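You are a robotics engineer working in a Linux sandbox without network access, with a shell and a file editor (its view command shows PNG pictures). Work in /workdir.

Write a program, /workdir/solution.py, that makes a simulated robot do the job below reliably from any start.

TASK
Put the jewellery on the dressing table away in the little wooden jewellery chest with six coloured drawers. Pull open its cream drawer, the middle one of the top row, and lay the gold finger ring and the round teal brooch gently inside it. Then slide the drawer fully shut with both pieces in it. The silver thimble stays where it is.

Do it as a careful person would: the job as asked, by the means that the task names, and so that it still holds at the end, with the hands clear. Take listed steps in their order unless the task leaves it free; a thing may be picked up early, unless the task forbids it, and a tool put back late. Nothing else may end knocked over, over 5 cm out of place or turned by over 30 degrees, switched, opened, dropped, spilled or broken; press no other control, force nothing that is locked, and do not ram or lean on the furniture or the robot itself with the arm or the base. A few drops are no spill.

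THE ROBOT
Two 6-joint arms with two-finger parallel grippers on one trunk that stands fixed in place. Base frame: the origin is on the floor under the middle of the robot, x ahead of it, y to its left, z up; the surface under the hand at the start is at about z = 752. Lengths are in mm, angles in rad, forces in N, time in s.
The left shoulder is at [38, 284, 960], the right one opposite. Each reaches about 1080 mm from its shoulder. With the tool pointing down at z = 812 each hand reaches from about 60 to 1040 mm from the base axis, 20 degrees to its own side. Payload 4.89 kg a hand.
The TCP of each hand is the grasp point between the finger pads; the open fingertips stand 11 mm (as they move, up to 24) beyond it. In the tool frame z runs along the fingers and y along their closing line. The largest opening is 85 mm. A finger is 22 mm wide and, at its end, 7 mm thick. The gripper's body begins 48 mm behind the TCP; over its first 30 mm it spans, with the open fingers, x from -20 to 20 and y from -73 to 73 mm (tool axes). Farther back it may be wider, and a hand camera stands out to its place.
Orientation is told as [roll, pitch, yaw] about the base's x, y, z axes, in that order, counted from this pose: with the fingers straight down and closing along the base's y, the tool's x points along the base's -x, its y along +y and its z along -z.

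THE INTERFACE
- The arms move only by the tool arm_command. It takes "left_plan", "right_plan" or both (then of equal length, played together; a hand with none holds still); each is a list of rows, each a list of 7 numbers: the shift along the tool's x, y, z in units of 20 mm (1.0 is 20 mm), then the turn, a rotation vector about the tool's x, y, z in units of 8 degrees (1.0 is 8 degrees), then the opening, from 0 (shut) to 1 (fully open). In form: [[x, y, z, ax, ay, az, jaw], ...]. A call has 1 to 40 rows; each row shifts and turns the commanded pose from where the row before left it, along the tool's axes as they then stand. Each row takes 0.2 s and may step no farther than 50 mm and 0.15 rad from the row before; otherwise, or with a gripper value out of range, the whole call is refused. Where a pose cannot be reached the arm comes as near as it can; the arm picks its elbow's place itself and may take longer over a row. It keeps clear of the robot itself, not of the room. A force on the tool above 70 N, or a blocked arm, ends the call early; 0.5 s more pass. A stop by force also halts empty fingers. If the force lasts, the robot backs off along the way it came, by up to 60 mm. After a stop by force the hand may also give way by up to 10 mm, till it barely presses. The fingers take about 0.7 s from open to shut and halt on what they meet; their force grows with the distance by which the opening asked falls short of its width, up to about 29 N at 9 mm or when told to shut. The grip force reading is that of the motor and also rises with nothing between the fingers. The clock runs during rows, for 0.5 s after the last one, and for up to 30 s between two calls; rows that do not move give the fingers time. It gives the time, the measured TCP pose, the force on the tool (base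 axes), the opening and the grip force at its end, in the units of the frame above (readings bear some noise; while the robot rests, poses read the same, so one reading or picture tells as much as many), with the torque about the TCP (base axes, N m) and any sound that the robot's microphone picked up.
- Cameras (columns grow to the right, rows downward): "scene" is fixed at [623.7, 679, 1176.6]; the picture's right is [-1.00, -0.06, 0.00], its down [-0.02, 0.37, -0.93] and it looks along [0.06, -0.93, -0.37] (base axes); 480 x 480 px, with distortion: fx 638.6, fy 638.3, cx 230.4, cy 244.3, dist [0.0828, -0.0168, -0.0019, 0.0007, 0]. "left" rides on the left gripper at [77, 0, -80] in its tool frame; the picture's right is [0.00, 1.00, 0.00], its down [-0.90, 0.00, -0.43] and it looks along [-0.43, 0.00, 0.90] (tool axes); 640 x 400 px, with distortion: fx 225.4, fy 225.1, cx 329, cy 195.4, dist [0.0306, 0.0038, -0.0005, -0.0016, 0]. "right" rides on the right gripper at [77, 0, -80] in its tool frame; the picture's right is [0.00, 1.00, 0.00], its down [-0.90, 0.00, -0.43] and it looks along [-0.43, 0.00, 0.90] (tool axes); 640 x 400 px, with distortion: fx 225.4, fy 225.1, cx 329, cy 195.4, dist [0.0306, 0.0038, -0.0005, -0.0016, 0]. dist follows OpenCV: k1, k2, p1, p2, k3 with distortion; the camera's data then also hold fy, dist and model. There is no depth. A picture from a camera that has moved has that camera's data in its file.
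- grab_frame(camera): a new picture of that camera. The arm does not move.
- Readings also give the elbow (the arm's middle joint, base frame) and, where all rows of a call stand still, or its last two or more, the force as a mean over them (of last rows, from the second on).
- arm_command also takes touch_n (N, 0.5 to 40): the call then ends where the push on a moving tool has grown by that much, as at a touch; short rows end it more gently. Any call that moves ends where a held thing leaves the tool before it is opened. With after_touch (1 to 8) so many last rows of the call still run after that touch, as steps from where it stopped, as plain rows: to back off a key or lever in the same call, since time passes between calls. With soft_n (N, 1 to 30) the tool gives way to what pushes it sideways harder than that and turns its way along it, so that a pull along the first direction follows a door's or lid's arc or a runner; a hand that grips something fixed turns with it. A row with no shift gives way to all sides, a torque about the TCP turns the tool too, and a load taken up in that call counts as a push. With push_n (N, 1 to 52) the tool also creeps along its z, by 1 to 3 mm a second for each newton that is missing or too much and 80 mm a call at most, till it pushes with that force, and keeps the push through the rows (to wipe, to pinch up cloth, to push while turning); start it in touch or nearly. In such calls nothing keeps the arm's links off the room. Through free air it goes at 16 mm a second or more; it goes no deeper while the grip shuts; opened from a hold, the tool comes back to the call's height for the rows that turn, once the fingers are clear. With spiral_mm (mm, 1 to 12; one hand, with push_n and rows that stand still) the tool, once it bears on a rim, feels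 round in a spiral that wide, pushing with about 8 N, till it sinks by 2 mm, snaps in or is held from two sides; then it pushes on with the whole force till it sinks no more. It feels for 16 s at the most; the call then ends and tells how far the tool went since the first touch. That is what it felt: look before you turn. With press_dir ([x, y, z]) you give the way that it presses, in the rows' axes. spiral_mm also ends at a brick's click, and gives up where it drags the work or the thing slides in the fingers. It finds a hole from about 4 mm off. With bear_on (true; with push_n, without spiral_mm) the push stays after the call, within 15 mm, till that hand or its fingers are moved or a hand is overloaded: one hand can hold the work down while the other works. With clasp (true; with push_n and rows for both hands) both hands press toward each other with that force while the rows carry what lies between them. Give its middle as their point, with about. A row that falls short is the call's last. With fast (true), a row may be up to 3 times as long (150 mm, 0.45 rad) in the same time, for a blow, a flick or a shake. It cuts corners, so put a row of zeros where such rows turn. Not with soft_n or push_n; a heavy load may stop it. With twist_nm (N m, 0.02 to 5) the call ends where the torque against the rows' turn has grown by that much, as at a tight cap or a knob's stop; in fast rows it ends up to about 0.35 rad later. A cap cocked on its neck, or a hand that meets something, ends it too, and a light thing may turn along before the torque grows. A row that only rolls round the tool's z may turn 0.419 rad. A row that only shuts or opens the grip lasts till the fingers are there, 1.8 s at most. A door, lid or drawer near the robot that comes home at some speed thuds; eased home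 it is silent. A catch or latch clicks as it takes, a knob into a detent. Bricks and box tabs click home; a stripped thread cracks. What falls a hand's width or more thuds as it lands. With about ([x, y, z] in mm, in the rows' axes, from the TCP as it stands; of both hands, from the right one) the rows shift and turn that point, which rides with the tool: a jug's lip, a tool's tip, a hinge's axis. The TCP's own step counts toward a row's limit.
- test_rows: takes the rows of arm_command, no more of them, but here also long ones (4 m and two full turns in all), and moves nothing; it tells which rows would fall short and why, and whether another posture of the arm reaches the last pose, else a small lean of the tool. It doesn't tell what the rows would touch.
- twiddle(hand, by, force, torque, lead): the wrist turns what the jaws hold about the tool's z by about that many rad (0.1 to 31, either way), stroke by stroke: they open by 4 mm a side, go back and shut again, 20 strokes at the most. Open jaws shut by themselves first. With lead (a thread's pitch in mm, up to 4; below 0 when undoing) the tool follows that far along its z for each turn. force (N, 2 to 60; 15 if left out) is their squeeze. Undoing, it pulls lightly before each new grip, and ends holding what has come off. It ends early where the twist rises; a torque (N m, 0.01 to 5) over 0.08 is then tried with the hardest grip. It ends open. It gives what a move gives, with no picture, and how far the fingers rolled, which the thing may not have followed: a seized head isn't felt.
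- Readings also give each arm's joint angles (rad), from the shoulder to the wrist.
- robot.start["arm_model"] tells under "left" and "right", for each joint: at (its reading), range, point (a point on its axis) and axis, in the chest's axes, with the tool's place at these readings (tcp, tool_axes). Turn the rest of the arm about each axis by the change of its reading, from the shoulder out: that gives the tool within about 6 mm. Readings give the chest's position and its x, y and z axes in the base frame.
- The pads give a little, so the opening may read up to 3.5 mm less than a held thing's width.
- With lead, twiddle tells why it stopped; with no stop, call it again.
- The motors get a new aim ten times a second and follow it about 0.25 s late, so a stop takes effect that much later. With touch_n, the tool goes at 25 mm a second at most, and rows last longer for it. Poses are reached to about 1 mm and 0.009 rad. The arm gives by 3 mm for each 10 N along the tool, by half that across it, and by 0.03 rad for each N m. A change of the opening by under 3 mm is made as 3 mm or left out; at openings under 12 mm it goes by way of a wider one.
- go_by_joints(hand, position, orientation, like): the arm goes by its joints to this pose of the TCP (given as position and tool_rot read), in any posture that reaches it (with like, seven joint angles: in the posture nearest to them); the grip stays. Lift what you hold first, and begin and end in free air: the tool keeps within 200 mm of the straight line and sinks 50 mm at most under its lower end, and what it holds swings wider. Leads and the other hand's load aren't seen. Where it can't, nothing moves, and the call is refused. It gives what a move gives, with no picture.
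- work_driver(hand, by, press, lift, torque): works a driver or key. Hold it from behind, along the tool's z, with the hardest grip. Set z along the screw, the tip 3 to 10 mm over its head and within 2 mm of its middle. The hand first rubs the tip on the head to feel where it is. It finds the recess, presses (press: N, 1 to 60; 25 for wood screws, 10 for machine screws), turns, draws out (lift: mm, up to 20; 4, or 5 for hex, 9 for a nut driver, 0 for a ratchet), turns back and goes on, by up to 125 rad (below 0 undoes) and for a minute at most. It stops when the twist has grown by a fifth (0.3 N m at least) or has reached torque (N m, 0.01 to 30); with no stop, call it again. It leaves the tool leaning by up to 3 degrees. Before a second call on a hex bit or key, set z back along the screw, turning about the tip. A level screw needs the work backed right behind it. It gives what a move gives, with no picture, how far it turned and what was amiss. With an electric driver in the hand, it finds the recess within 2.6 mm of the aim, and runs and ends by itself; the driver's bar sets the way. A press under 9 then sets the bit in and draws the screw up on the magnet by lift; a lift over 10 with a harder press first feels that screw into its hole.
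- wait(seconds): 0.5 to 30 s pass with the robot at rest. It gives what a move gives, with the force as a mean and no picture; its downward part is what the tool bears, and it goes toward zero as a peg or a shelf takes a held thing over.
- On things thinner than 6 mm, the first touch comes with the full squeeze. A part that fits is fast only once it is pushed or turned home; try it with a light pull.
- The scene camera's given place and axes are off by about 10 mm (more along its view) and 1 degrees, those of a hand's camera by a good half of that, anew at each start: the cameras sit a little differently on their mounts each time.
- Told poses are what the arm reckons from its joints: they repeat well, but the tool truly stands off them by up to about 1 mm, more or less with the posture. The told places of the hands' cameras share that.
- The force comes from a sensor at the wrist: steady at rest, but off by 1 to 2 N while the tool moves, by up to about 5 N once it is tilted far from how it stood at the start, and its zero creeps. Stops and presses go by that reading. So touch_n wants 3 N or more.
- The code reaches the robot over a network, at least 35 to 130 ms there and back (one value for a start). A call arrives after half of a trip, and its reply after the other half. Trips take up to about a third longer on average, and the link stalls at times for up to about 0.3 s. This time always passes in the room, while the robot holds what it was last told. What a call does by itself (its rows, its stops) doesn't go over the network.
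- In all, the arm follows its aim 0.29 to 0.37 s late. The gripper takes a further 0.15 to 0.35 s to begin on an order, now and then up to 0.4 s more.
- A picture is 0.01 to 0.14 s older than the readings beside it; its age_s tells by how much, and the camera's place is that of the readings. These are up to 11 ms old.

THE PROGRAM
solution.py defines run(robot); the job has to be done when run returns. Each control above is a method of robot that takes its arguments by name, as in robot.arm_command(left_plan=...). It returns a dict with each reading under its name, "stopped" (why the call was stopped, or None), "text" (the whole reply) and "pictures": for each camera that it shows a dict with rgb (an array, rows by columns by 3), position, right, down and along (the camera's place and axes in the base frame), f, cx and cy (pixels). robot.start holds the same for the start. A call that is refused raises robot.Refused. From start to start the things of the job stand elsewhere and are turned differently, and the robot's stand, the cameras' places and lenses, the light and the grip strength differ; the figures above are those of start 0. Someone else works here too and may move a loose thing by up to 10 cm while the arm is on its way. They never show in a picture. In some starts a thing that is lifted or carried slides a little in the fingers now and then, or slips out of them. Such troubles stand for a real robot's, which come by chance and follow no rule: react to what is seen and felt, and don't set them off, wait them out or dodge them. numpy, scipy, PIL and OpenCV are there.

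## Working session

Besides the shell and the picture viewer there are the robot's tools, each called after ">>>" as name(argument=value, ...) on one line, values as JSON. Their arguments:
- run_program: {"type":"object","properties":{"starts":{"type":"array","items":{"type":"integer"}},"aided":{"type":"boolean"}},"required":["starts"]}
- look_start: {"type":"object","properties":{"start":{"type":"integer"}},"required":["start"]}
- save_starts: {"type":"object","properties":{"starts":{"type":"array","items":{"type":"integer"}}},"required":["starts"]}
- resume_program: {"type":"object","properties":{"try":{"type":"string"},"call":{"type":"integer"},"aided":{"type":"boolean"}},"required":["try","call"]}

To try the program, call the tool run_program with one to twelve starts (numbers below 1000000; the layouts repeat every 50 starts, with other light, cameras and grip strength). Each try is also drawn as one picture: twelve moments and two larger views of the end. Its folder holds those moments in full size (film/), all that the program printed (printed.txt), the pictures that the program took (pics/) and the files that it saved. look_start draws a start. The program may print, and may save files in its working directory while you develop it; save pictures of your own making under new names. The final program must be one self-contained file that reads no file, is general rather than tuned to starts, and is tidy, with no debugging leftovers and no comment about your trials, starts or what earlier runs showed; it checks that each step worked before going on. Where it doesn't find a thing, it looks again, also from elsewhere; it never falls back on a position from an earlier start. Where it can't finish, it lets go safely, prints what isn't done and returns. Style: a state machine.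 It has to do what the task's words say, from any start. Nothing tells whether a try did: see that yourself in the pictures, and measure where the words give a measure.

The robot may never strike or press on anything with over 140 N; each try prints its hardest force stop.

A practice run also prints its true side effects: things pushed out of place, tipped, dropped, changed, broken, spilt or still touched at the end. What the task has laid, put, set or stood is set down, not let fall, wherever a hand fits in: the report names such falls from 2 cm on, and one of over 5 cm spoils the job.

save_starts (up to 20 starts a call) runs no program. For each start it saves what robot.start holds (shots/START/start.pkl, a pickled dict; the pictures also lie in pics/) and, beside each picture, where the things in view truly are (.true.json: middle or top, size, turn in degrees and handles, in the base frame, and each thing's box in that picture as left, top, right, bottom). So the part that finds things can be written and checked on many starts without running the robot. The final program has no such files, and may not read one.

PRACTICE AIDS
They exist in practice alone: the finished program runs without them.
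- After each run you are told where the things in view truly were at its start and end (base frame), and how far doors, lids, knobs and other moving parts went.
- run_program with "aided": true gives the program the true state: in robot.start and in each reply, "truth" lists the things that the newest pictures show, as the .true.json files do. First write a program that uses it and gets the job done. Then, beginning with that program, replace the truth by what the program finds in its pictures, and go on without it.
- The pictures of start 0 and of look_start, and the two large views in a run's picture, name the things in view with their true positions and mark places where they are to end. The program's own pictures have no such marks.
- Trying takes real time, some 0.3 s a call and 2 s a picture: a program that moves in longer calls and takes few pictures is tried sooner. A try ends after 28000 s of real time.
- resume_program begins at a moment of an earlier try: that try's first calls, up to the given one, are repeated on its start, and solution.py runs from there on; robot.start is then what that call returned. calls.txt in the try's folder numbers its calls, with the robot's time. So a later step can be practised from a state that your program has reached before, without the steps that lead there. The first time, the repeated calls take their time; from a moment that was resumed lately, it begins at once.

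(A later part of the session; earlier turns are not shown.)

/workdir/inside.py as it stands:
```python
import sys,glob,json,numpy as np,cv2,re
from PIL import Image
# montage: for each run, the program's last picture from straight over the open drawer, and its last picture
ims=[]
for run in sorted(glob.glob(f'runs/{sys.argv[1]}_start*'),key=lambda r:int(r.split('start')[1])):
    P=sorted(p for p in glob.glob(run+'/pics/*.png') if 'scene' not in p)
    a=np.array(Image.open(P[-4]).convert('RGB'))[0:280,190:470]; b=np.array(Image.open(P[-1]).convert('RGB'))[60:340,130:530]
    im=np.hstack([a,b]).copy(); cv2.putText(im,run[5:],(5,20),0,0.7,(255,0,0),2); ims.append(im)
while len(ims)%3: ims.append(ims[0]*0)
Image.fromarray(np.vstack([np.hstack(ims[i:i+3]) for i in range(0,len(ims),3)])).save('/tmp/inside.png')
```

>>> run_program(starts=[40,41,42,43,44,45,46,47,48,49])

```text
start 40: the program ran to its end; ended at 154 s after 89 calls; force stops 0; side effects: none; picture: runs/030_start40/film.png
truly, at the start (base frame, mm): trinket chest cream drawer middle [797.0, 120.0, 839.0], slid to 0.0 (shut 0.0, open 100.0); finger ring middle [605.0, 75.0, 754.0], turned 51.0 degrees; brooch middle [552.0, -75.0, 757.0], turned -50.0 degrees; thimble middle [595.0, -200.0, 762.0], turned -90.0 degrees; table mirror glass middle [818.0, -270.0, 932.0], turned to 0.0 degrees (shut 0.0, open 60.0); trinket chest pink drawer middle [797.0, 35.0, 839.0], slid to 0.0 (shut 0.0, open 100.0); perfume bottle middle [858.0, -100.0, 802.0], turned -90.0 degrees; table mirror middle [818.0, -271.0, 842.0], turned -105.0 degrees; trinket chest green drawer middle [797.0, 35.0, 777.0], slid to 0.0 (shut 0.0, open 100.0); dressing table right drawer middle [673.0, -225.0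, 650.0], slid to 0.0 (shut 0.0, open 289.0)
truly, at the end (base frame, mm): trinket chest cream drawer middle [796.0, 121.0, 839.0], slid to 0.0 (shut 0.0, open 100.0); finger ring middle [806.0, 123.0, 826.0], turned 0.0 degrees; brooch middle [775.0, 121.0, 829.0], turned -49.0 degrees; trinket chest pink drawer middle [796.0, 36.0, 839.0], slid to 0.0 (shut 0.0, open 100.0); trinket chest green drawer middle [796.0, 36.0, 777.0], slid to 0.0 (shut 0.0, open 100.0); trinket chest teal drawer middle [797.0, 205.0, 839.0], slid to 0.0 (shut 0.0, open 100.0); trinket chest blue drawer middle [796.0, 121.0, 777.0], slid to 0.0 (shut 0.0, open 100.0); trinket chest middle [825.0, 120.0, 817.0], turned -90.0 degrees; thimble middle [595.0, -200.0, 762.0], turned -90.0 degrees; trinket chest yellow drawer middle [797.0, 205.0, 777.0], slid to 0.0 (shut 0.0, open 100.0); perfume bottle middle [858.0, -100.0, 802.0], turned -90.0 degrees; right wardrobe door middle [377.0, 610.0, 1140.0], turned to 0.0 degrees (shut 0.0, open 108.0); dressing table left drawer middle [673.0, 105.0, 650.0], slid to 0.0 (shut 0.0, open 289.0); table mirror glass middle [818.0, -270.0, 932.0], turned to 0.0 degrees (shut 0.0, open 60.0)
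truly, parts that move: trinket chest cream drawer slides from 0 (shut) to 100 (open) mm: 0 at the start, 0 to 97.7 on the way, 0 at the end; table mirror glass turns from 0 (shut) to 60 (open) degrees: 0 at the start, 0 to 0 on the way, 0 at the end; trinket chest pink drawer slides from 0 (shut) to 100 (open) mm: 0 at the start, 0 to 0 on the way, 0 at the end; trinket chest green drawer slides from 0 (shut) to 100 (open) mm: 0 at the start, 0 to 0 on the way, 0 at the end; dressing table right drawer slides from 0 (shut) to 289 (open) mm: 0 at the start, 0 to 0 on the way, 0 at the end; right wardrobe door turns from 0 (shut) to 108 (open) degrees: 0 at the start, 0 to 0 on the way, 0 at the end; trinket chest teal drawer slides from 0 (shut) to 100 (open) mm: 0 at the start, 0 to 0 on the way, 0 at the end; trinket chest blue drawer slides from 0 (shut) to 100 (open) mm: 0 at the start, 0 to 0 on the way, 0 at the end
Done: the ring and the brooch are in the cream drawer, and it is shut.

start 41: the program ran to its end; ended at 148 s after 93 calls; force stops 0; side effects: none; picture: runs/030_start41/film.png
truly, at the start (base frame, mm): trinket chest cream drawer middle [929.0, -18.0, 839.0], slid to 0.0 (shut 0.0, open 100.0); finger ring middle [720.0, -35.0, 754.0], turned 93.0 degrees; brooch middle [649.0, -71.0, 757.0], turned 120.0 degrees; table mirror glass middle [635.0, -310.0, 932.0], turned to 0.0 degrees (shut 0.0, open 60.0); bedroom light switch middle [683.0, -429.0, 1120.0], turned to 10.0 degrees (shut 0.0, open 10.0); table mirror middle [635.0, -310.0, 842.0], turned -150.0 degrees; thimble middle [560.0, -102.0, 762.0], turned -135.0 degrees; perfume bottle middle [783.0, -218.0, 802.0], turned -135.0 degrees; right wardrobe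 door middle [946.0, 625.0, 1140.0], turned to 0.0 degrees (shut 0.0, open 108.0); dressing table right drawer middle [564.0, -175.0, 650.0], slid to 0.0 (shut 0.0, open 289.0); trinket chest pink drawer middle [869.0, -78.0, 839.0], slid to 0.0 (shut 0.0, open 100.0)
truly, at the end (base frame, mm): trinket chest cream drawer middle [930.0, -18.0, 839.0], slid to 0.0 (shut 0.0, open 100.0); table mirror glass middle [635.0, -310.0, 932.0], turned to 0.0 degrees (shut 0.0, open 60.0); bedroom light switch middle [683.0, -429.0, 1120.0], turned to 10.0 degrees (shut 0.0, open 10.0); trinket chest pink drawer middle [870.0, -78.0, 839.0], slid to 0.0 (shut 0.0, open 100.0); trinket chest green drawer middle [870.0, -78.0, 777.0], slid to 0.0 (shut 0.0, open 100.0); trinket chest teal drawer middle [990.0, 42.0, 839.0], slid to 0.0 (shut 0.0, open 100.0); trinket chest blue drawer middle [930.0, -18.0, 777.0], slid to 0.0 (shut 0.0, open 100.0); trinket chest middle [950.0, -38.0, 817.0], turned -135.0 degrees; thimble middle [560.0, -102.0, 762.0], turned -135.0 degrees; table mirror middle [635.0, -310.0, 842.0], turned -150.0 degrees; trinket chest yellow drawer middle [990.0, 42.0, 777.0], slid to 0.0 (shut 0.0, open 100.0); perfume bottle middle [783.0, -218.0, 802.0], turned -135.0 degrees; dressing table left drawer middle [797.0, 58.0, 650.0], slid to 0.0 (shut 0.0, open 289.0)
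truly, parts that move: trinket chest cream drawer slides from 0 (shut) to 100 (open) mm: 0 at the start, 0 to 98.7 on the way, 0 at the end; table mirror glass turns from 0 (shut) to 60 (open) degrees: 0 at the start, 0 to 0 on the way, 0 at the end; bedroom light switch turns from 0 (shut) to 10 (open) degrees: 10 at the start, 10 to 10 on the way, 10 at the end; right wardrobe door turns from 0 (shut) to 108 (open) degrees: 0 at the start, 0 to 0 on the way, 0 at the end; dressing table right drawer slides from 0 (shut) to 289 (open) mm: 0 at the start, 0 to 0 on the way, 0 at the end; trinket chest pink drawer slides from 0 (shut) to 100 (open) mm: 0 at the start, 0 to 0 on the way, 0 at the end; trinket chest green drawer slides from 0 (shut) to 100 (open) mm: 0 at the start, 0 to 0 on the way, 0 at the end; trinket chest teal drawer slides from 0 (shut) to 100 (open) mm: 0 at the start, 0 to 0 on the way, 0 at the end
Done: the ring and the brooch are in the cream drawer, and it is shut.

start 42: the program ran to its end; ended at 141 s after 85 calls; force stops 0; side effects: none; picture: runs/030_start42/film.png
truly, at the start (base frame, mm): trinket chest cream drawer middle [749.0, -13.0, 839.0], slid to 0.0 (shut 0.0, open 100.0); finger ring middle [598.0, -22.0, 754.0], turned -143.0 degrees; trinket chest cream drawer floor top [754.0, -19.0, 824.0], turned -135.0 degrees; brooch middle [456.0, -19.0, 757.0], turned 38.0 degrees; table mirror glass middle [494.0, -310.0, 932.0], turned to 0.0 degrees (shut 0.0, open 60.0); trinket chest pink drawer middle [689.0, -73.0, 839.0], slid to 0.0 (shut 0.0, open 100.0); bedroom light switch middle [542.0, -429.0, 1120.0], turned to 10.0 degrees (shut 0.0, open 10.0); perfume bottle middle [642.0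, -218.0, 802.0], turned -135.0 degrees; trinket chest green drawer middle [689.0, -73.0, 777.0], slid to 0.0 (shut 0.0, open 100.0); table mirror middle [493.0, -310.0, 842.0], turned -150.0 degrees; trinket chest middle [769.0, -33.0, 817.0], turned -135.0 degrees; trinket chest blue drawer middle [749.0, -13.0, 777.0], slid to 0.0 (shut 0.0, open 100.0); thimble middle [380.0, -97.0, 762.0], turned -135.0 degrees; trinket chest teal drawer middle [808.0, 47.0, 839.0], slid to 0.0 (shut 0.0, open 100.0); right wardrobe door middle [804.0, 625.0, 1140.0], turned to 0.0 degrees (shut 0.0, open 108.0); trinket chest yellow drawer middle [808.0, 47.0, 777.0], slid to 0.0 (shut 0.0, open 100.0)
truly, at the end (base frame, mm): trinket chest cream drawer middle [749.0, -13.0, 839.0], slid to 0.0 (shut 0.0, open 100.0); bedroom light switch middle [542.0, -429.0, 1120.0], turned to 10.0 degrees (shut 0.0, open 10.0); table mirror glass middle [494.0, -310.0, 932.0], turned to 0.0 degrees (shut 0.0, open 60.0); trinket chest pink drawer middle [689.0, -73.0, 839.0], slid to 0.0 (shut 0.0, open 100.0); trinket chest green drawer middle [689.0, -73.0, 777.0], slid to 0.0 (shut 0.0, open 100.0); trinket chest teal drawer middle [809.0, 47.0, 839.0], slid to 0.0 (shut 0.0, open 100.0); trinket chest blue drawer middle [749.0, -13.0, 777.0], slid to 0.0 (shut 0.0, open 100.0); trinket chest middle [769.0, -33.0, 817.0], turned -135.0 degrees; thimble middle [380.0, -97.0, 762.0], turned -135.0 degrees; table mirror middle [493.0, -310.0, 842.0], turned -150.0 degrees; trinket chest yellow drawer middle [809.0, 47.0, 777.0], slid to 0.0 (shut 0.0, open 100.0); perfume bottle middle [642.0, -218.0, 802.0], turned -135.0 degrees; dressing table left drawer middle [656.0, 58.0, 650.0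], slid to 0.0 (shut 0.0, open 289.0)
truly, parts that move: trinket chest cream drawer slides from 0 (shut) to 100 (open) mm: 0 at the start, 0 to 97.3 on the way, 0 at the end; table mirror glass turns from 0 (shut) to 60 (open) degrees: 0 at the start, 0 to 0 on the way, 0 at the end; trinket chest pink drawer slides from 0 (shut) to 100 (open) mm: 0 at the start, 0 to 0 on the way, 0 at the end; bedroom light switch turns from 0 (shut) to 10 (open) degrees: 10 at the start, 10 to 10 on the way, 10 at the end; trinket chest green drawer slides from 0 (shut) to 100 (open) mm: 0 at the start, 0 to 0 on the way, 0 at the end; trinket chest blue drawer slides from 0 (shut) to 100 (open) mm: 0 at the start, 0 to 0 on the way, 0 at the end; trinket chest teal drawer slides from 0 (shut) to 100 (open) mm: 0 at the start, 0 to 0 on the way, 0 at the end; right wardrobe door turns from 0 (shut) to 108 (open) degrees: 0 at the start, 0 to 0 on the way, 0 at the end
Done: the ring and the brooch are in the cream drawer, and it is shut.

start 43: the program ran to its end; ended at 149 s after 87 calls; force stops 0; side effects: none; picture: runs/030_start43/film.png
truly, at the start (base frame, mm): trinket chest cream drawer middle [793.0, 120.0, 839.0], slid to 0.0 (shut 0.0, open 100.0); finger ring middle [576.0, -163.0, 754.0], turned 114.0 degrees; brooch middle [678.0, -101.0, 757.0], turned 128.0 degrees; thimble middle [591.0, -200.0, 762.0], turned -90.0 degrees; table mirror glass middle [818.0, -270.0, 932.0], turned to 0.0 degrees (shut 0.0, open 60.0); table mirror middle [818.0, -271.0, 842.0], turned -105.0 degrees; dressing table right drawer middle [673.0, -225.0, 650.0], slid to 0.0 (shut 0.0, open 289.0); perfume bottle middle [858.0, -100.0, 802.0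], turned -90.0 degrees; trinket chest pink drawer middle [793.0, 35.0, 839.0], slid to 0.0 (shut 0.0, open 100.0); thimble middle [786.0, 35.0, 772.0], turned -90.0 degrees; trinket chest green drawer middle [793.0, 35.0, 777.0], slid to 0.0 (shut 0.0, open 100.0); right wardrobe door middle [377.0, 610.0, 1140.0], turned to 0.0 degrees (shut 0.0, open 108.0)
truly, at the end (base frame, mm): trinket chest cream drawer middle [793.0, 119.0, 839.0], slid to 0.0 (shut 0.0, open 100.0); finger ring middle [804.0, 118.0, 826.0], turned 161.0 degrees; trinket chest pink drawer middle [793.0, 34.0, 839.0], slid to 0.0 (shut 0.0, open 100.0); trinket chest green drawer middle [793.0, 34.0, 777.0], slid to 0.0 (shut 0.0, open 100.0); trinket chest teal drawer middle [792.0, 204.0, 839.0], slid to 0.0 (shut 0.0, open 100.0); trinket chest blue drawer middle [793.0, 119.0, 777.0], slid to 0.0 (shut 0.0, open 100.0); trinket chest middle [821.0, 119.0, 817.0], turned -90.0 degrees; thimble middle [591.0, -200.0, 762.0], turned -90.0 degrees; trinket chest yellow drawer middle [792.0, 204.0, 777.0], slid to 0.0 (shut 0.0, open 100.0); perfume bottle middle [858.0, -100.0, 802.0], turned -90.0 degrees; right wardrobe door middle [377.0, 610.0, 1140.0], turned to 0.0 degrees (shut 0.0, open 108.0); dressing table left drawer middle [673.0, 105.0, 650.0], slid to 0.0 (shut 0.0, open 289.0); table mirror glass middle [818.0, -270.0, 932.0], turned to 0.0 degrees (shut 0.0, open 60.0)
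truly, parts that move: trinket chest cream drawer slides from 0 (shut) to 100 (open) mm: 0 at the start, 0 to 97.4 on the way, 0 at the end; table mirror glass turns from 0 (shut) to 60 (open) degrees: 0 at the start, 0 to 0 on the way, 0 at the end; dressing table right drawer slides from 0 (shut) to 289 (open) mm: 0 at the start, 0 to 0 on the way, 0 at the end; trinket chest pink drawer slides from 0 (shut) to 100 (open) mm: 0 at the start, 0 to 0 on the way, 0 at the end; trinket chest green drawer slides from 0 (shut) to 100 (open) mm: 0 at the start, 0 to 0 on the way, 0 at the end; right wardrobe door turns from 0 (shut) to 108 (open) degrees: 0 at the start, 0 to 0 on the way, 0 at the end; trinket chest teal drawer slides from 0 (shut) to 100 (open) mm: 0 at the start, 0 to 0 on the way, 0 at the end; trinket chest blue drawer slides from 0 (shut) to 100 (open) mm: 0 at the start, 0 to 0 on the way, 0 at the end
Done: the ring and the brooch are in the cream drawer, and it is shut.

start 44: the program ran to its end; ended at 170 s after 106 calls; force stops 0; side effects: none; picture: runs/030_start44/film.png
truly, at the start (base frame, mm): trinket chest cream drawer middle [738.0, 170.0, 839.0], slid to 0.0 (shut 0.0, open 100.0); finger ring middle [612.0, 114.0, 754.0], turned -47.0 degrees; brooch middle [500.0, -14.0, 757.0], turned -131.0 degrees; table mirror glass middle [768.0, -220.0, 932.0], turned to 0.0 degrees (shut 0.0, open 60.0); thimble middle [536.0, -150.0, 762.0], turned -90.0 degrees; table mirror middle [768.0, -221.0, 842.0], turned -105.0 degrees; trinket chest pink drawer middle [738.0, 85.0, 839.0], slid to 0.0 (shut 0.0, open 100.0); perfume bottle middle [808.0, -50.0, 802.0], turned -90.0 degrees; dressing table right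 drawer middle [623.0, -175.0, 650.0], slid to 0.0 (shut 0.0, open 289.0); trinket chest green drawer middle [738.0, 85.0, 777.0], slid to 0.0 (shut 0.0, open 100.0); right wardrobe door middle [327.0, 660.0, 1140.0], turned to 0.0 degrees (shut 0.0, open 108.0)
truly, at the end (base frame, mm): trinket chest cream drawer middle [738.0, 171.0, 839.0], slid to 0.0 (shut 0.0, open 100.0); finger ring middle [751.0, 172.0, 826.0], turned -72.0 degrees; brooch middle [716.0, 173.0, 829.0], turned -132.0 degrees; trinket chest pink drawer middle [737.0, 86.0, 839.0], slid to 0.0 (shut 0.0, open 100.0); trinket chest green drawer middle [737.0, 86.0, 777.0], slid to 0.0 (shut 0.0, open 100.0); trinket chest teal drawer middle [738.0, 256.0, 839.0], slid to 0.0 (shut 0.0, open 100.0); trinket chest blue drawer middle [738.0, 171.0, 777.0], slid to 0.0 (shut 0.0, open 100.0); trinket chest middle [766.0, 171.0, 817.0], turned -90.0 degrees; thimble middle [536.0, -150.0, 762.0], turned -90.0 degrees; trinket chest yellow drawer middle [739.0, 256.0, 777.0], slid to 0.0 (shut 0.0, open 100.0); dressing table left drawer middle [623.0, 155.0, 650.0], slid to 0.0 (shut 0.0, open 289.0); perfume bottle middle [808.0, -50.0, 802.0], turned -90.0 degrees; table mirror glass middle [768.0, -220.0, 932.0], turned to 0.0 degrees (shut 0.0, open 60.0); right wardrobe door middle [327.0, 660.0, 1140.0], turned to 0.0 degrees (shut 0.0, open 108.0)
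truly, parts that move: trinket chest cream drawer slides from 0 (shut) to 100 (open) mm: 0 at the start, 0 to 97.7 on the way, 0 at the end; table mirror glass turns from 0 (shut) to 60 (open) degrees: 0 at the start, 0 to 0 on the way, 0 at the end; trinket chest pink drawer slides from 0 (shut) to 100 (open) mm: 0 at the start, 0 to 0 on the way, 0 at the end; dressing table right drawer slides from 0 (shut) to 289 (open) mm: 0 at the start, 0 to 0 on the way, 0 at the end; trinket chest green drawer slides from 0 (shut) to 100 (open) mm: 0 at the start, 0 to 0 on the way, 0 at the end; right wardrobe door turns from 0 (shut) to 108 (open) degrees: 0 at the start, 0 to 0 on the way, 0 at the end; bedroom light switch turns from 0 (shut) to 10 (open) degrees: 10 at the start, 10 to 10 on the way, 10 at the end; trinket chest teal drawer slides from 0 (shut) to 100 (open) mm: 0 at the start, 0 to 0 on the way, 0 at the end
Done: the ring and the brooch are in the cream drawer, and it is shut.

start 45: the program ran to its end; ended at 148 s after 89 calls; force stops 0; side effects: none; picture: runs/030_start45/film.png
truly, at the start (base frame, mm): trinket chest cream drawer middle [928.0, 52.0, 839.0], slid to 0.0 (shut 0.0, open 100.0); finger ring middle [636.0, -61.0, 754.0], turned -144.0 degrees; brooch middle [719.0, 21.0, 757.0], turned 110.0 degrees; table mirror glass middle [635.0, -239.0, 932.0], turned to 0.0 degrees (shut 0.0, open 60.0); bedroom light switch middle [683.0, -358.0, 1120.0], turned to 10.0 degrees (shut 0.0, open 10.0); table mirror middle [635.0, -239.0, 842.0], turned -150.0 degrees; perfume bottle middle [784.0, -147.0, 802.0], turned -135.0 degrees; thimble middle [559.0, -32.0, 762.0], turned -135.0 degrees; trinket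 chest pink drawer middle [868.0, -8.0, 839.0], slid to 0.0 (shut 0.0, open 100.0); dressing table right drawer middle [564.0, -104.0, 650.0], slid to 0.0 (shut 0.0, open 289.0); trinket chest green drawer middle [868.0, -8.0, 777.0], slid to 0.0 (shut 0.0, open 100.0)
truly, at the end (base frame, mm): trinket chest cream drawer middle [929.0, 53.0, 839.0], slid to 0.0 (shut 0.0, open 100.0); table mirror glass middle [635.0, -239.0, 932.0], turned to 0.0 degrees (shut 0.0, open 60.0); bedroom light switch middle [683.0, -358.0, 1120.0], turned to 10.0 degrees (shut 0.0, open 10.0); trinket chest pink drawer middle [869.0, -7.0, 839.0], slid to 0.0 (shut 0.0, open 100.0); trinket chest green drawer middle [869.0, -7.0, 777.0], slid to 0.0 (shut 0.0, open 100.0); trinket chest teal drawer middle [990.0, 112.0, 839.0], slid to 0.0 (shut 0.0, open 100.0); trinket chest blue drawer middle [929.0, 53.0, 777.0], slid to 0.0 (shut 0.0, open 100.0); trinket chest middle [949.0, 32.0, 817.0], turned -135.0 degrees; thimble middle [559.0, -32.0, 762.0], turned -135.0 degrees; table mirror middle [635.0, -239.0, 842.0], turned -150.0 degrees; trinket chest yellow drawer middle [990.0, 112.0, 777.0], slid to 0.0 (shut 0.0, open 100.0); perfume bottle middle [784.0, -147.0, 802.0], turned -135.0 degrees; dressing table left drawer middle [797.0, 129.0, 650.0], slid to 0.0 (shut 0.0, open 289.0)
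truly, parts that move: trinket chest cream drawer slides from 0 (shut) to 100 (open) mm: 0 at the start, 0 to 97.1 on the way, 0 at the end; table mirror glass turns from 0 (shut) to 60 (open) degrees: 0 at the start, 0 to 0 on the way, 0 at the end; bedroom light switch turns from 0 (shut) to 10 (open) degrees: 10 at the start, 10 to 10 on the way, 10 at the end; trinket chest pink drawer slides from 0 (shut) to 100 (open) mm: 0 at the start, 0 to 0 on the way, 0 at the end; dressing table right drawer slides from 0 (shut) to 289 (open) mm: 0 at the start, 0 to 0 on the way, 0 at the end; trinket chest green drawer slides from 0 (shut) to 100 (open) mm: 0 at the start, 0 to 0 on the way, 0 at the end; trinket chest teal drawer slides from 0 (shut) to 100 (open) mm: 0 at the start, 0 to 0 on the way, 0 at the end; trinket chest blue drawer slides from 0 (shut) to 100 (open) mm: 0 at the start, 0 to 0 on the way, 0 at the end
Done: the ring and the brooch are in the cream drawer, and it is shut.

start 46: the program ran to its end; ended at 155 s after 97 calls; force stops 0; side effects: none; picture: runs/030_start46/film.png
truly, at the start (base frame, mm): trinket chest cream drawer middle [820.0, 149.0, 839.0], slid to 0.0 (shut 0.0, open 100.0); finger ring middle [586.0, -23.0, 754.0], turned 178.0 degrees; brooch middle [556.0, 29.0, 757.0], turned -12.0 degrees; thimble middle [618.0, -171.0, 762.0], turned -90.0 degrees; table mirror glass middle [818.0, -270.0, 932.0], turned to 0.0 degrees (shut 0.0, open 60.0); table mirror middle [818.0, -271.0, 842.0], turned -105.0 degrees; perfume bottle middle [858.0, -100.0, 802.0], turned -90.0 degrees; trinket chest pink drawer middle [820.0, 64.0, 839.0], slid to 0.0 (shut 0.0, open 100.0); dressing table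 right drawer middle [673.0, -225.0, 650.0], slid to 0.0 (shut 0.0, open 289.0); right wardrobe door middle [377.0, 610.0, 1140.0], turned to 0.0 degrees (shut 0.0, open 108.0)
truly, at the end (base frame, mm): trinket chest cream drawer middle [819.0, 150.0, 839.0], slid to 0.0 (shut 0.0, open 100.0); finger ring middle [827.0, 150.0, 826.0], turned -180.0 degrees; brooch middle [798.0, 148.0, 829.0], turned -8.0 degrees; trinket chest pink drawer middle [819.0, 65.0, 839.0], slid to 0.0 (shut 0.0, open 100.0); trinket chest green drawer middle [819.0, 65.0, 777.0], slid to 0.0 (shut 0.0, open 100.0); trinket chest teal drawer middle [820.0, 234.0, 839.0], slid to 0.0 (shut 0.0, open 100.0); trinket chest blue drawer middle [819.0, 150.0, 777.0], slid to 0.0 (shut 0.0, open 100.0); trinket chest middle [848.0, 149.0, 817.0], turned -90.0 degrees; thimble middle [618.0, -171.0, 762.0], turned -90.0 degrees; trinket chest yellow drawer middle [820.0, 234.0, 777.0], slid to 0.0 (shut 0.0, open 100.0); perfume bottle middle [858.0, -100.0, 802.0], turned -90.0 degrees; dressing table left drawer middle [673.0, 105.0, 650.0], slid to 0.0 (shut 0.0, open 289.0); right wardrobe door middle [377.0, 610.0, 1140.0], turned to 0.0 degrees (shut 0.0, open 108.0); table mirror glass middle [818.0, -270.0, 932.0], turned to 0.0 degrees (shut 0.0, open 60.0)
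truly, parts that move: trinket chest cream drawer slides from 0 (shut) to 100 (open) mm: 0 at the start, 0 to 96.4 on the way, 0 at the end; table mirror glass turns from 0 (shut) to 60 (open) degrees: 0 at the start, 0 to 0 on the way, 0 at the end; trinket chest pink drawer slides from 0 (shut) to 100 (open) mm: 0 at the start, 0 to 0 on the way, 0 at the end; dressing table right drawer slides from 0 (shut) to 289 (open) mm: 0 at the start, 0 to 0 on the way, 0 at the end; right wardrobe door turns from 0 (shut) to 108 (open) degrees: 0 at the start, 0 to 0 on the way, 0 at the end; trinket chest green drawer slides from 0 (shut) to 100 (open) mm: 0 at the start, 0 to 0 on the way, 0 at the end; trinket chest teal drawer slides from 0 (shut) to 100 (open) mm: 0 at the start, 0 to 0 on the way, 0 at the end; trinket chest blue drawer slides from 0 (shut) to 100 (open) mm: 0 at the start, 0 to 0 on the way, 0 at the end
Done: the ring and the brooch are in the cream drawer, and it is shut.

start 47: the program ran to its end; ended at 149 s after 86 calls; force stops 0; side effects: none; picture: runs/030_start47/film.png
truly, at the start (base frame, mm): trinket chest cream drawer middle [820.0, 194.0, 839.0], slid to 0.0 (shut 0.0, open 100.0); finger ring middle [586.0, -10.0, 754.0], turned 30.0 degrees; brooch middle [637.0, -85.0, 757.0], turned -103.0 degrees; table mirror glass middle [818.0, -220.0, 932.0], turned to 0.0 degrees (shut 0.0, open 60.0); thimble middle [618.0, -126.0, 762.0], turned -90.0 degrees; right wardrobe door middle [377.0, 660.0, 1140.0], turned to 0.0 degrees (shut 0.0, open 108.0); table mirror middle [818.0, -221.0, 842.0], turned -105.0 degrees; perfume bottle middle [858.0, -50.0, 802.0], turned -90.0 degrees; trinket chest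 pink drawer middle [820.0, 109.0, 839.0], slid to 0.0 (shut 0.0, open 100.0)
truly, at the end (base frame, mm): trinket chest cream drawer middle [820.0, 194.0, 839.0], slid to 0.0 (shut 0.0, open 100.0); finger ring middle [833.0, 194.0, 826.0], turned 30.0 degrees; brooch middle [798.0, 194.0, 829.0], turned -133.0 degrees; trinket chest pink drawer middle [820.0, 109.0, 839.0], slid to 0.0 (shut 0.0, open 100.0); trinket chest green drawer middle [820.0, 109.0, 777.0], slid to 0.0 (shut 0.0, open 100.0); trinket chest teal drawer middle [820.0, 279.0, 839.0], slid to 0.0 (shut 0.0, open 100.0); trinket chest blue drawer middle [820.0, 194.0, 777.0], slid to 0.0 (shut 0.0, open 100.0); trinket chest middle [848.0, 194.0, 817.0], turned -90.0 degrees; thimble middle [618.0, -126.0, 762.0], turned -90.0 degrees; trinket chest yellow drawer middle [820.0, 279.0, 777.0], slid to 0.0 (shut 0.0, open 100.0); perfume bottle middle [858.0, -50.0, 802.0], turned -90.0 degrees; right wardrobe door middle [377.0, 660.0, 1140.0], turned to 0.0 degrees (shut 0.0, open 108.0); dressing table left drawer middle [673.0, 155.0, 650.0], slid to 0.0 (shut 0.0, open 289.0); table mirror glass middle [818.0, -220.0, 932.0], turned to 0.0 degrees (shut 0.0, open 60.0)
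truly, parts that move: trinket chest cream drawer slides from 0 (shut) to 100 (open) mm: 0 at the start, 0 to 97.1 on the way, 0 at the end; table mirror glass turns from 0 (shut) to 60 (open) degrees: 0 at the start, 0 to 0 on the way, 0 at the end; right wardrobe door turns from 0 (shut) to 108 (open) degrees: 0 at the start, 0 to 0 on the way, 0 at the end; trinket chest pink drawer slides from 0 (shut) to 100 (open) mm: 0 at the start, 0 to 0 on the way, 0 at the end; bedroom light switch turns from 0 (shut) to 10 (open) degrees: 10 at the start, 10 to 10 on the way, 10 at the end; trinket chest green drawer slides from 0 (shut) to 100 (open) mm: 0 at the start, 0 to 0 on the way, 0 at the end; trinket chest teal drawer slides from 0 (shut) to 100 (open) mm: 0 at the start, 0 to 0 on the way, 0 at the end; trinket chest blue drawer slides from 0 (shut) to 100 (open) mm: 0 at the start, 0 to 0 on the way, 0 at the end
Done: the ring and the brooch are in the cream drawer, and it is shut.

start 48: the program ran to its end; ended at 148 s after 91 calls; force stops 0; side effects: none; picture: runs/030_start48/film.png
truly, at the start (base frame, mm): trinket chest cream drawer middle [932.0, 170.0, 839.0], slid to 0.0 (shut 0.0, open 100.0); finger ring middle [665.0, -131.0, 754.0], turned 22.0 degrees; brooch middle [718.0, 38.0, 757.0], turned 176.0 degrees; thimble middle [730.0, -150.0, 762.0], turned -90.0 degrees; table mirror glass middle [918.0, -220.0, 932.0], turned to 0.0 degrees (shut 0.0, open 60.0); right wardrobe door middle [477.0, 660.0, 1140.0], turned to 0.0 degrees (shut 0.0, open 108.0); dressing table right drawer middle [773.0, -175.0, 650.0], slid to 0.0 (shut 0.0, open 289.0); table mirror middle [918.0, -221.0, 842.0], turned -105.0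 degrees; perfume bottle middle [958.0, -50.0, 802.0], turned -90.0 degrees
truly, at the end (base frame, mm): trinket chest cream drawer middle [934.0, 170.0, 839.0], slid to 0.0 (shut 0.0, open 100.0); finger ring middle [961.0, 170.0, 826.0], turned 21.0 degrees; brooch middle [923.0, 170.0, 829.0], turned 176.0 degrees; trinket chest pink drawer middle [933.0, 86.0, 839.0], slid to 0.0 (shut 0.0, open 100.0); trinket chest green drawer middle [933.0, 86.0, 777.0], slid to 0.0 (shut 0.0, open 100.0); trinket chest teal drawer middle [934.0, 255.0, 839.0], slid to 0.0 (shut 0.0, open 100.0); trinket chest blue drawer middle [934.0, 170.0, 777.0], slid to 0.0 (shut 0.0, open 100.0); trinket chest middle [962.0, 170.0, 817.0], turned -90.0 degrees; thimble middle [730.0, -150.0, 762.0], turned -90.0 degrees; perfume bottle middle [958.0, -50.0, 802.0], turned -90.0 degrees; right wardrobe door middle [477.0, 660.0, 1140.0], turned to 0.0 degrees (shut 0.0, open 108.0); trinket chest yellow drawer middle [934.0, 255.0, 777.0], slid to 0.0 (shut 0.0, open 100.0); table mirror glass middle [918.0, -220.0, 932.0], turned to 0.0 degrees (shut 0.0, open 60.0); dressing table left drawer middle [773.0, 155.0, 650.0], slid to 0.0 (shut 0.0, open 289.0); table mirror middle [918.0, -221.0, 842.0], turned -105.0 degrees; dressing table right drawer middle [773.0, -175.0, 650.0], slid to 0.0 (shut 0.0, open 289.0)
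truly, parts that move: trinket chest cream drawer slides from 0 (shut) to 100 (open) mm: 0 at the start, 0 to 97.5 on the way, 0 at the end; table mirror glass turns from 0 (shut) to 60 (open) degrees: 0 at the start, 0 to 0 on the way, 0 at the end; right wardrobe door turns from 0 (shut) to 108 (open) degrees: 0 at the start, 0 to 0 on the way, 0 at the end; dressing table right drawer slides from 0 (shut) to 289 (open) mm: 0 at the start, 0 to 0 on the way, 0 at the end; trinket chest pink drawer slides from 0 (shut) to 100 (open) mm: 0 at the start, 0 to 0 on the way, 0 at the end; trinket chest green drawer slides from 0 (shut) to 100 (open) mm: 0 at the start, 0 to 0 on the way, 0 at the end; trinket chest teal drawer slides from 0 (shut) to 100 (open) mm: 0 at the start, 0 to 0 on the way, 0 at the end; trinket chest blue drawer slides from 0 (shut) to 100 (open) mm: 0 at the start, 0 to 0 on the way, 0 at the end
Done: the ring and the brooch are in the cream drawer, and it is shut.

start 49: the program ran to its end; ended at 142 s after 86 calls; force stops 0; side effects: none; picture: runs/030_start49/film.png
truly, at the start (base frame, mm): trinket chest cream drawer middle [931.0, -16.0, 839.0], slid to 0.0 (shut 0.0, open 100.0); finger ring middle [578.0, -48.0, 754.0], turned 131.0 degrees; brooch middle [704.0, -29.0, 757.0], turned -55.0 degrees; table mirror glass middle [635.0, -310.0, 932.0], turned to 0.0 degrees (shut 0.0, open 60.0); bedroom light switch middle [683.0, -428.0, 1120.0], turned to 10.0 degrees (shut 0.0, open 10.0); perfume bottle middle [784.0, -218.0, 802.0], turned -135.0 degrees; table mirror middle [635.0, -310.0, 842.0], turned -150.0 degrees; thimble middle [562.0, -100.0, 762.0], turned -135.0 degrees; trinket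 chest pink drawer middle [871.0, -76.0, 839.0], slid to 0.0 (shut 0.0, open 100.0); trinket chest green drawer middle [871.0, -76.0, 777.0], slid to 0.0 (shut 0.0, open 100.0); dressing table right drawer middle [564.0, -175.0, 650.0], slid to 0.0 (shut 0.0, open 289.0); trinket chest middle [951.0, -36.0, 817.0], turned -135.0 degrees; trinket chest blue drawer middle [931.0, -16.0, 777.0], slid to 0.0 (shut 0.0, open 100.0)
truly, at the end (base frame, mm): trinket chest cream drawer middle [931.0, -17.0, 839.0], slid to 0.0 (shut 0.0, open 100.0); table mirror glass middle [635.0, -310.0, 932.0], turned to 0.0 degrees (shut 0.0, open 60.0); bedroom light switch middle [683.0, -428.0, 1120.0], turned to 10.0 degrees (shut 0.0, open 10.0); trinket chest pink drawer middle [871.0, -77.0, 839.0], slid to 0.0 (shut 0.0, open 100.0); trinket chest green drawer middle [871.0, -77.0, 777.0], slid to 0.0 (shut 0.0, open 100.0); trinket chest teal drawer middle [991.0, 43.0, 839.0], slid to 0.0 (shut 0.0, open 100.0); trinket chest blue drawer middle [931.0, -17.0, 777.0], slid to 0.0 (shut 0.0, open 100.0); trinket chest middle [951.0, -37.0, 817.0], turned -135.0 degrees; thimble middle [562.0, -100.0, 762.0], turned -135.0 degrees; table mirror middle [635.0, -310.0, 842.0], turned -150.0 degrees; trinket chest yellow drawer middle [991.0, 43.0, 777.0], slid to 0.0 (shut 0.0, open 100.0); perfume bottle middle [784.0, -218.0, 802.0], turned -135.0 degrees; dressing table left drawer middle [797.0, 58.0, 650.0], slid to 0.0 (shut 0.0, open 289.0)
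truly, parts that move: trinket chest cream drawer slides from 0 (shut) to 100 (open) mm: 0 at the start, 0 to 98.9 on the way, 0 at the end; table mirror glass turns from 0 (shut) to 60 (open) degrees: 0 at the start, 0 to 0 on the way, 0 at the end; bedroom light switch turns from 0 (shut) to 10 (open) degrees: 10 at the start, 10 to 10 on the way, 10 at the end; trinket chest pink drawer slides from 0 (shut) to 100 (open) mm: 0 at the start, 0 to 0 on the way, 0 at the end; trinket chest green drawer slides from 0 (shut) to 100 (open) mm: 0 at the start, 0 to 0 on the way, 0 at the end; dressing table right drawer slides from 0 (shut) to 289 (open) mm: 0 at the start, 0 to 0 on the way, 0 at the end; trinket chest blue drawer slides from 0 (shut) to 100 (open) mm: 0 at the start, 0 to 0 on the way, 0 at the end; trinket chest teal drawer slides from 0 (shut) to 100 (open) mm: 0 at the start, 0 to 0 on the way, 0 at the end
Done: the ring and the brooch are in the cream drawer, and it is shut.
```

```bash
cd /workdir; cmp solution.py final_v1.py && echo same; md5sum solution.py; python3 inside.py 030; ls runs | tail -12
```

```text
same
0523ebe38b542694800ba70009688642  solution.py
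029_start38
029_start39
030_start40
030_start41
030_start42
030_start43
030_start44
030_start45
030_start46
030_start47
030_start48
030_start49
```

View /tmp/inside.png

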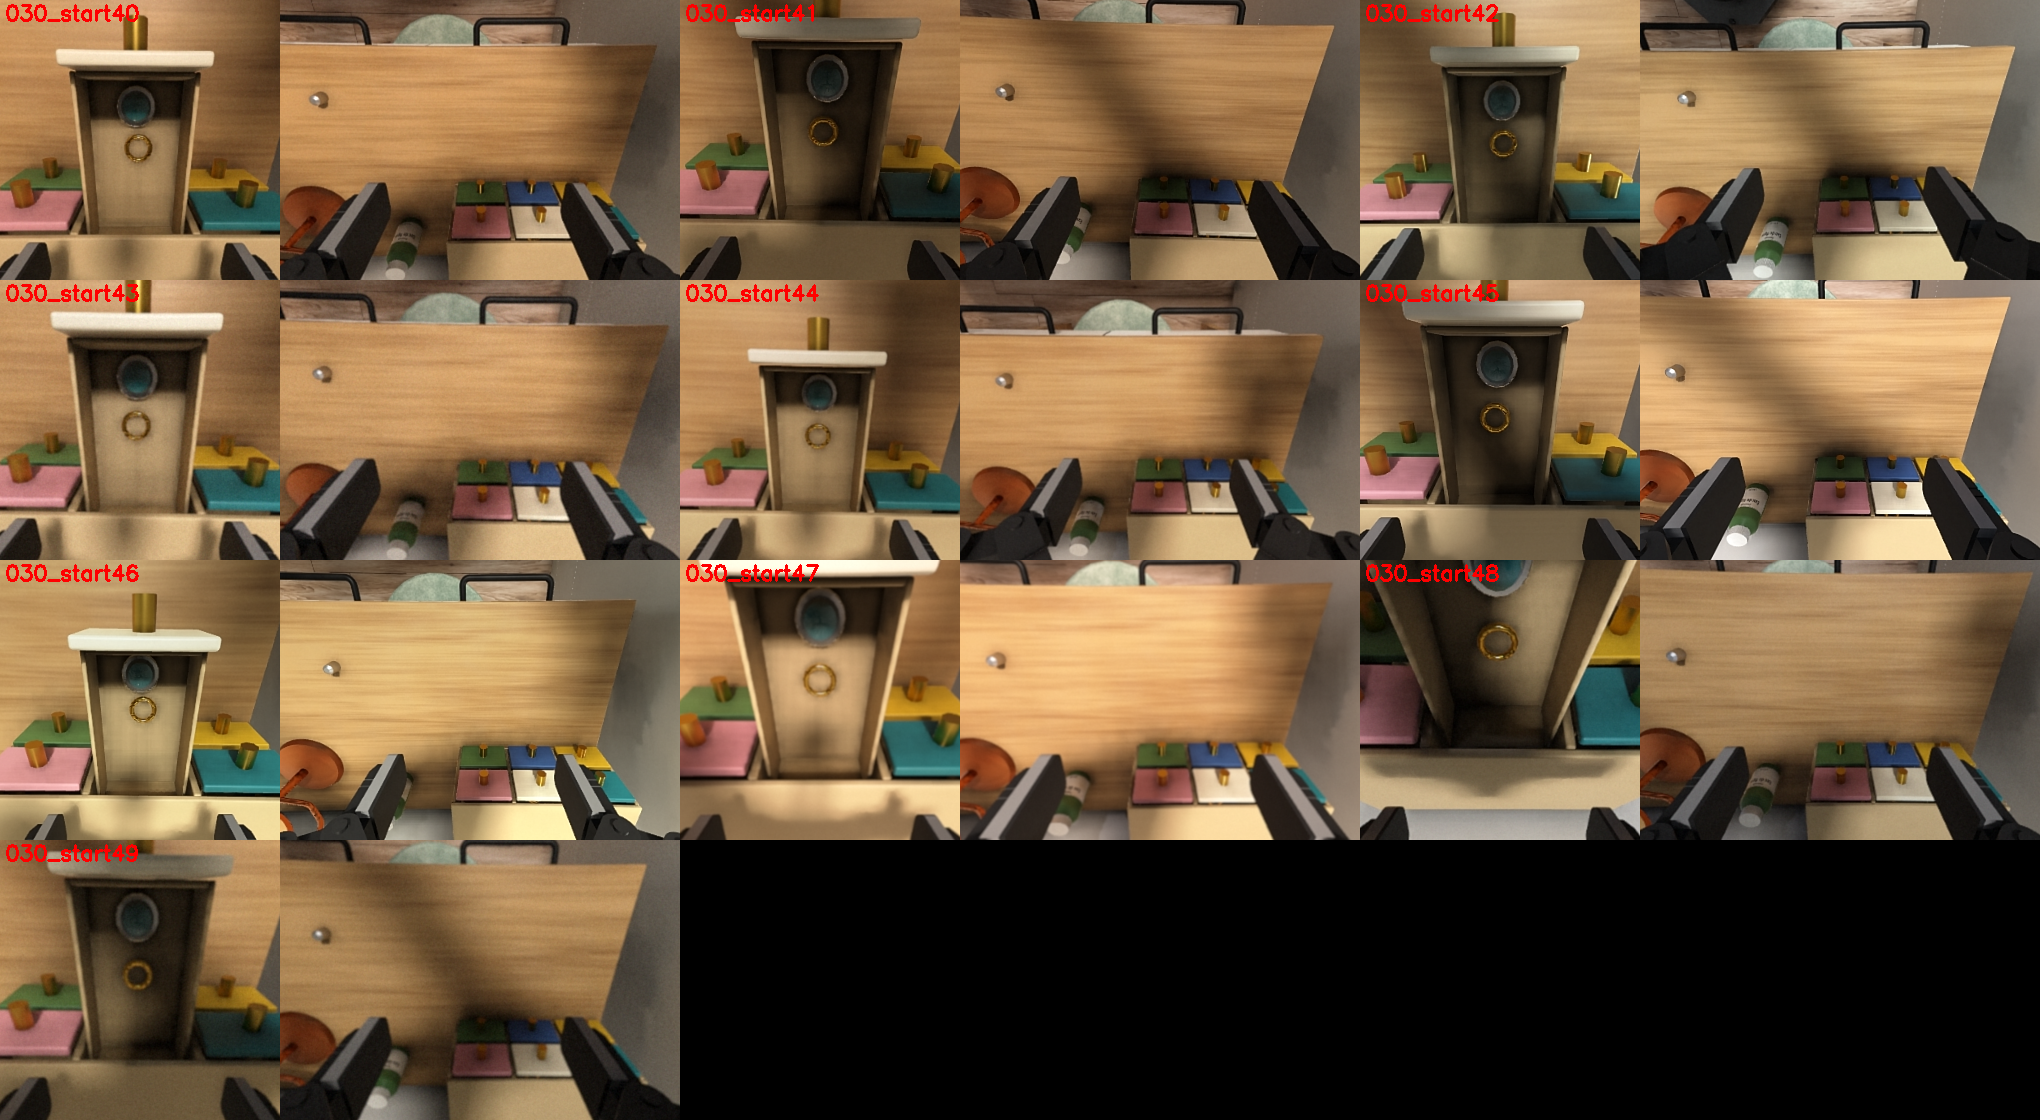

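```bash
cd /workdir; cat inside.py; ls runs/030_start40; for d in runs/030_start4*; do echo "== $d"; cat $d/printed.txt; done
```

```text
import sys,glob,json,numpy as np,cv2,re
from PIL import Image
# montage: for each run, the program's last picture from straight over the open drawer, and its last picture
ims=[]
for run in sorted(glob.glob(f'runs/{sys.argv[1]}_start*'),key=lambda r:int(r.split('start')[1])):
    P=sorted(p for p in glob.glob(run+'/pics/*.png') if 'scene' not in p)
    a=np.array(Image.open(P[-4]).convert('RGB'))[0:280,190:470]; b=np.array(Image.open(P[-1]).convert('RGB'))[60:340,130:530]
    im=np.hstack([a,b]).copy(); cv2.putText(im,run[5:],(5,20),0,0.7,(255,0,0),2); ims.append(im)
while len(ims)%3: ims.append(ims[0]*0)
Image.fromarray(np.vstack([np.hstack(ims[i:i+3]) for i in range(0,len(ims),3)])).save('/tmp/inside.png')
calls.txt
film
film.png
pics
printed.txt
solution.py
== runs/030_start40
Done: the ring and the brooch are in the cream drawer, and it is shut.
== runs/030_start41
Done: the ring and the brooch are in the cream drawer, and it is shut.
== runs/030_start42
Done: the ring and the brooch are in the cream drawer, and it is shut.
== runs/030_start43
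Done: the ring and the brooch are in the cream drawer, and it is shut.
== runs/030_start44
Done: the ring and the brooch are in the cream drawer, and it is shut.
== runs/030_start45
Done: the ring and the brooch are in the cream drawer, and it is shut.
== runs/030_start46
Done: the ring and the brooch are in the cream drawer, and it is shut.
== runs/030_start47
Done: the ring and the brooch are in the cream drawer, and it is shut.
== runs/030_start48
Done: the ring and the brooch are in the cream drawer, and it is shut.
== runs/030_start49
Done: the ring and the brooch are in the cream drawer, and it is shut.
```

View /workdir/runs/030_start48/film.png

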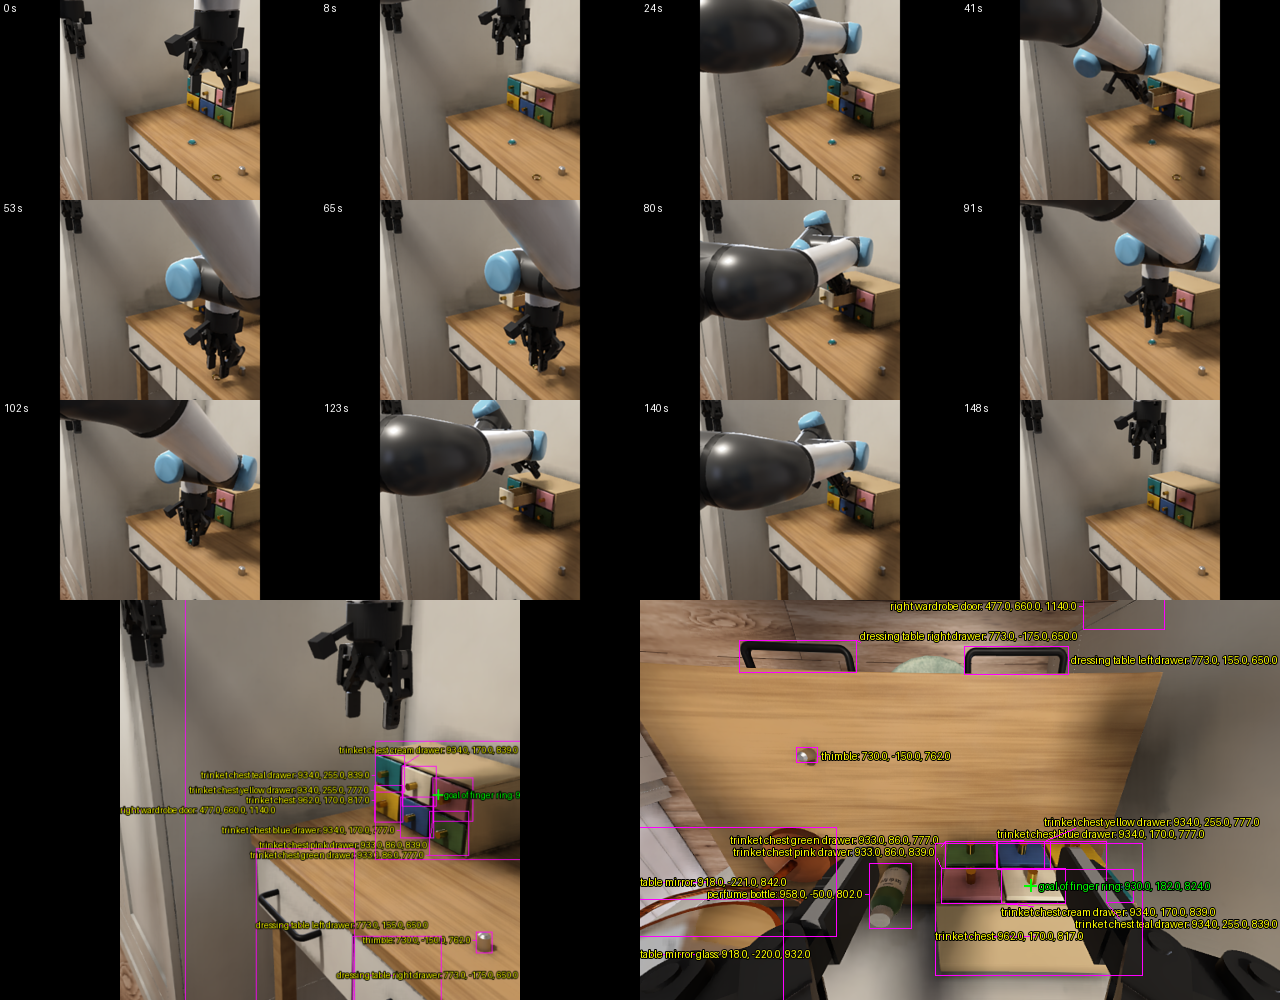

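```bash
cd /workdir; for d in runs/029_start* runs/030_start*; do cmp -s $d/solution.py solution.py && echo -n "same " || echo -n "DIFF($d) "; done; echo; python3 -m py_compile solution.py && echo compiles; grep -nE "open\(|imwrite|\.save\(|pickle|truth|np\.load" solution.py
```

```text
same same same same same same same same same same same same same same same same same same same same 
compiles
```

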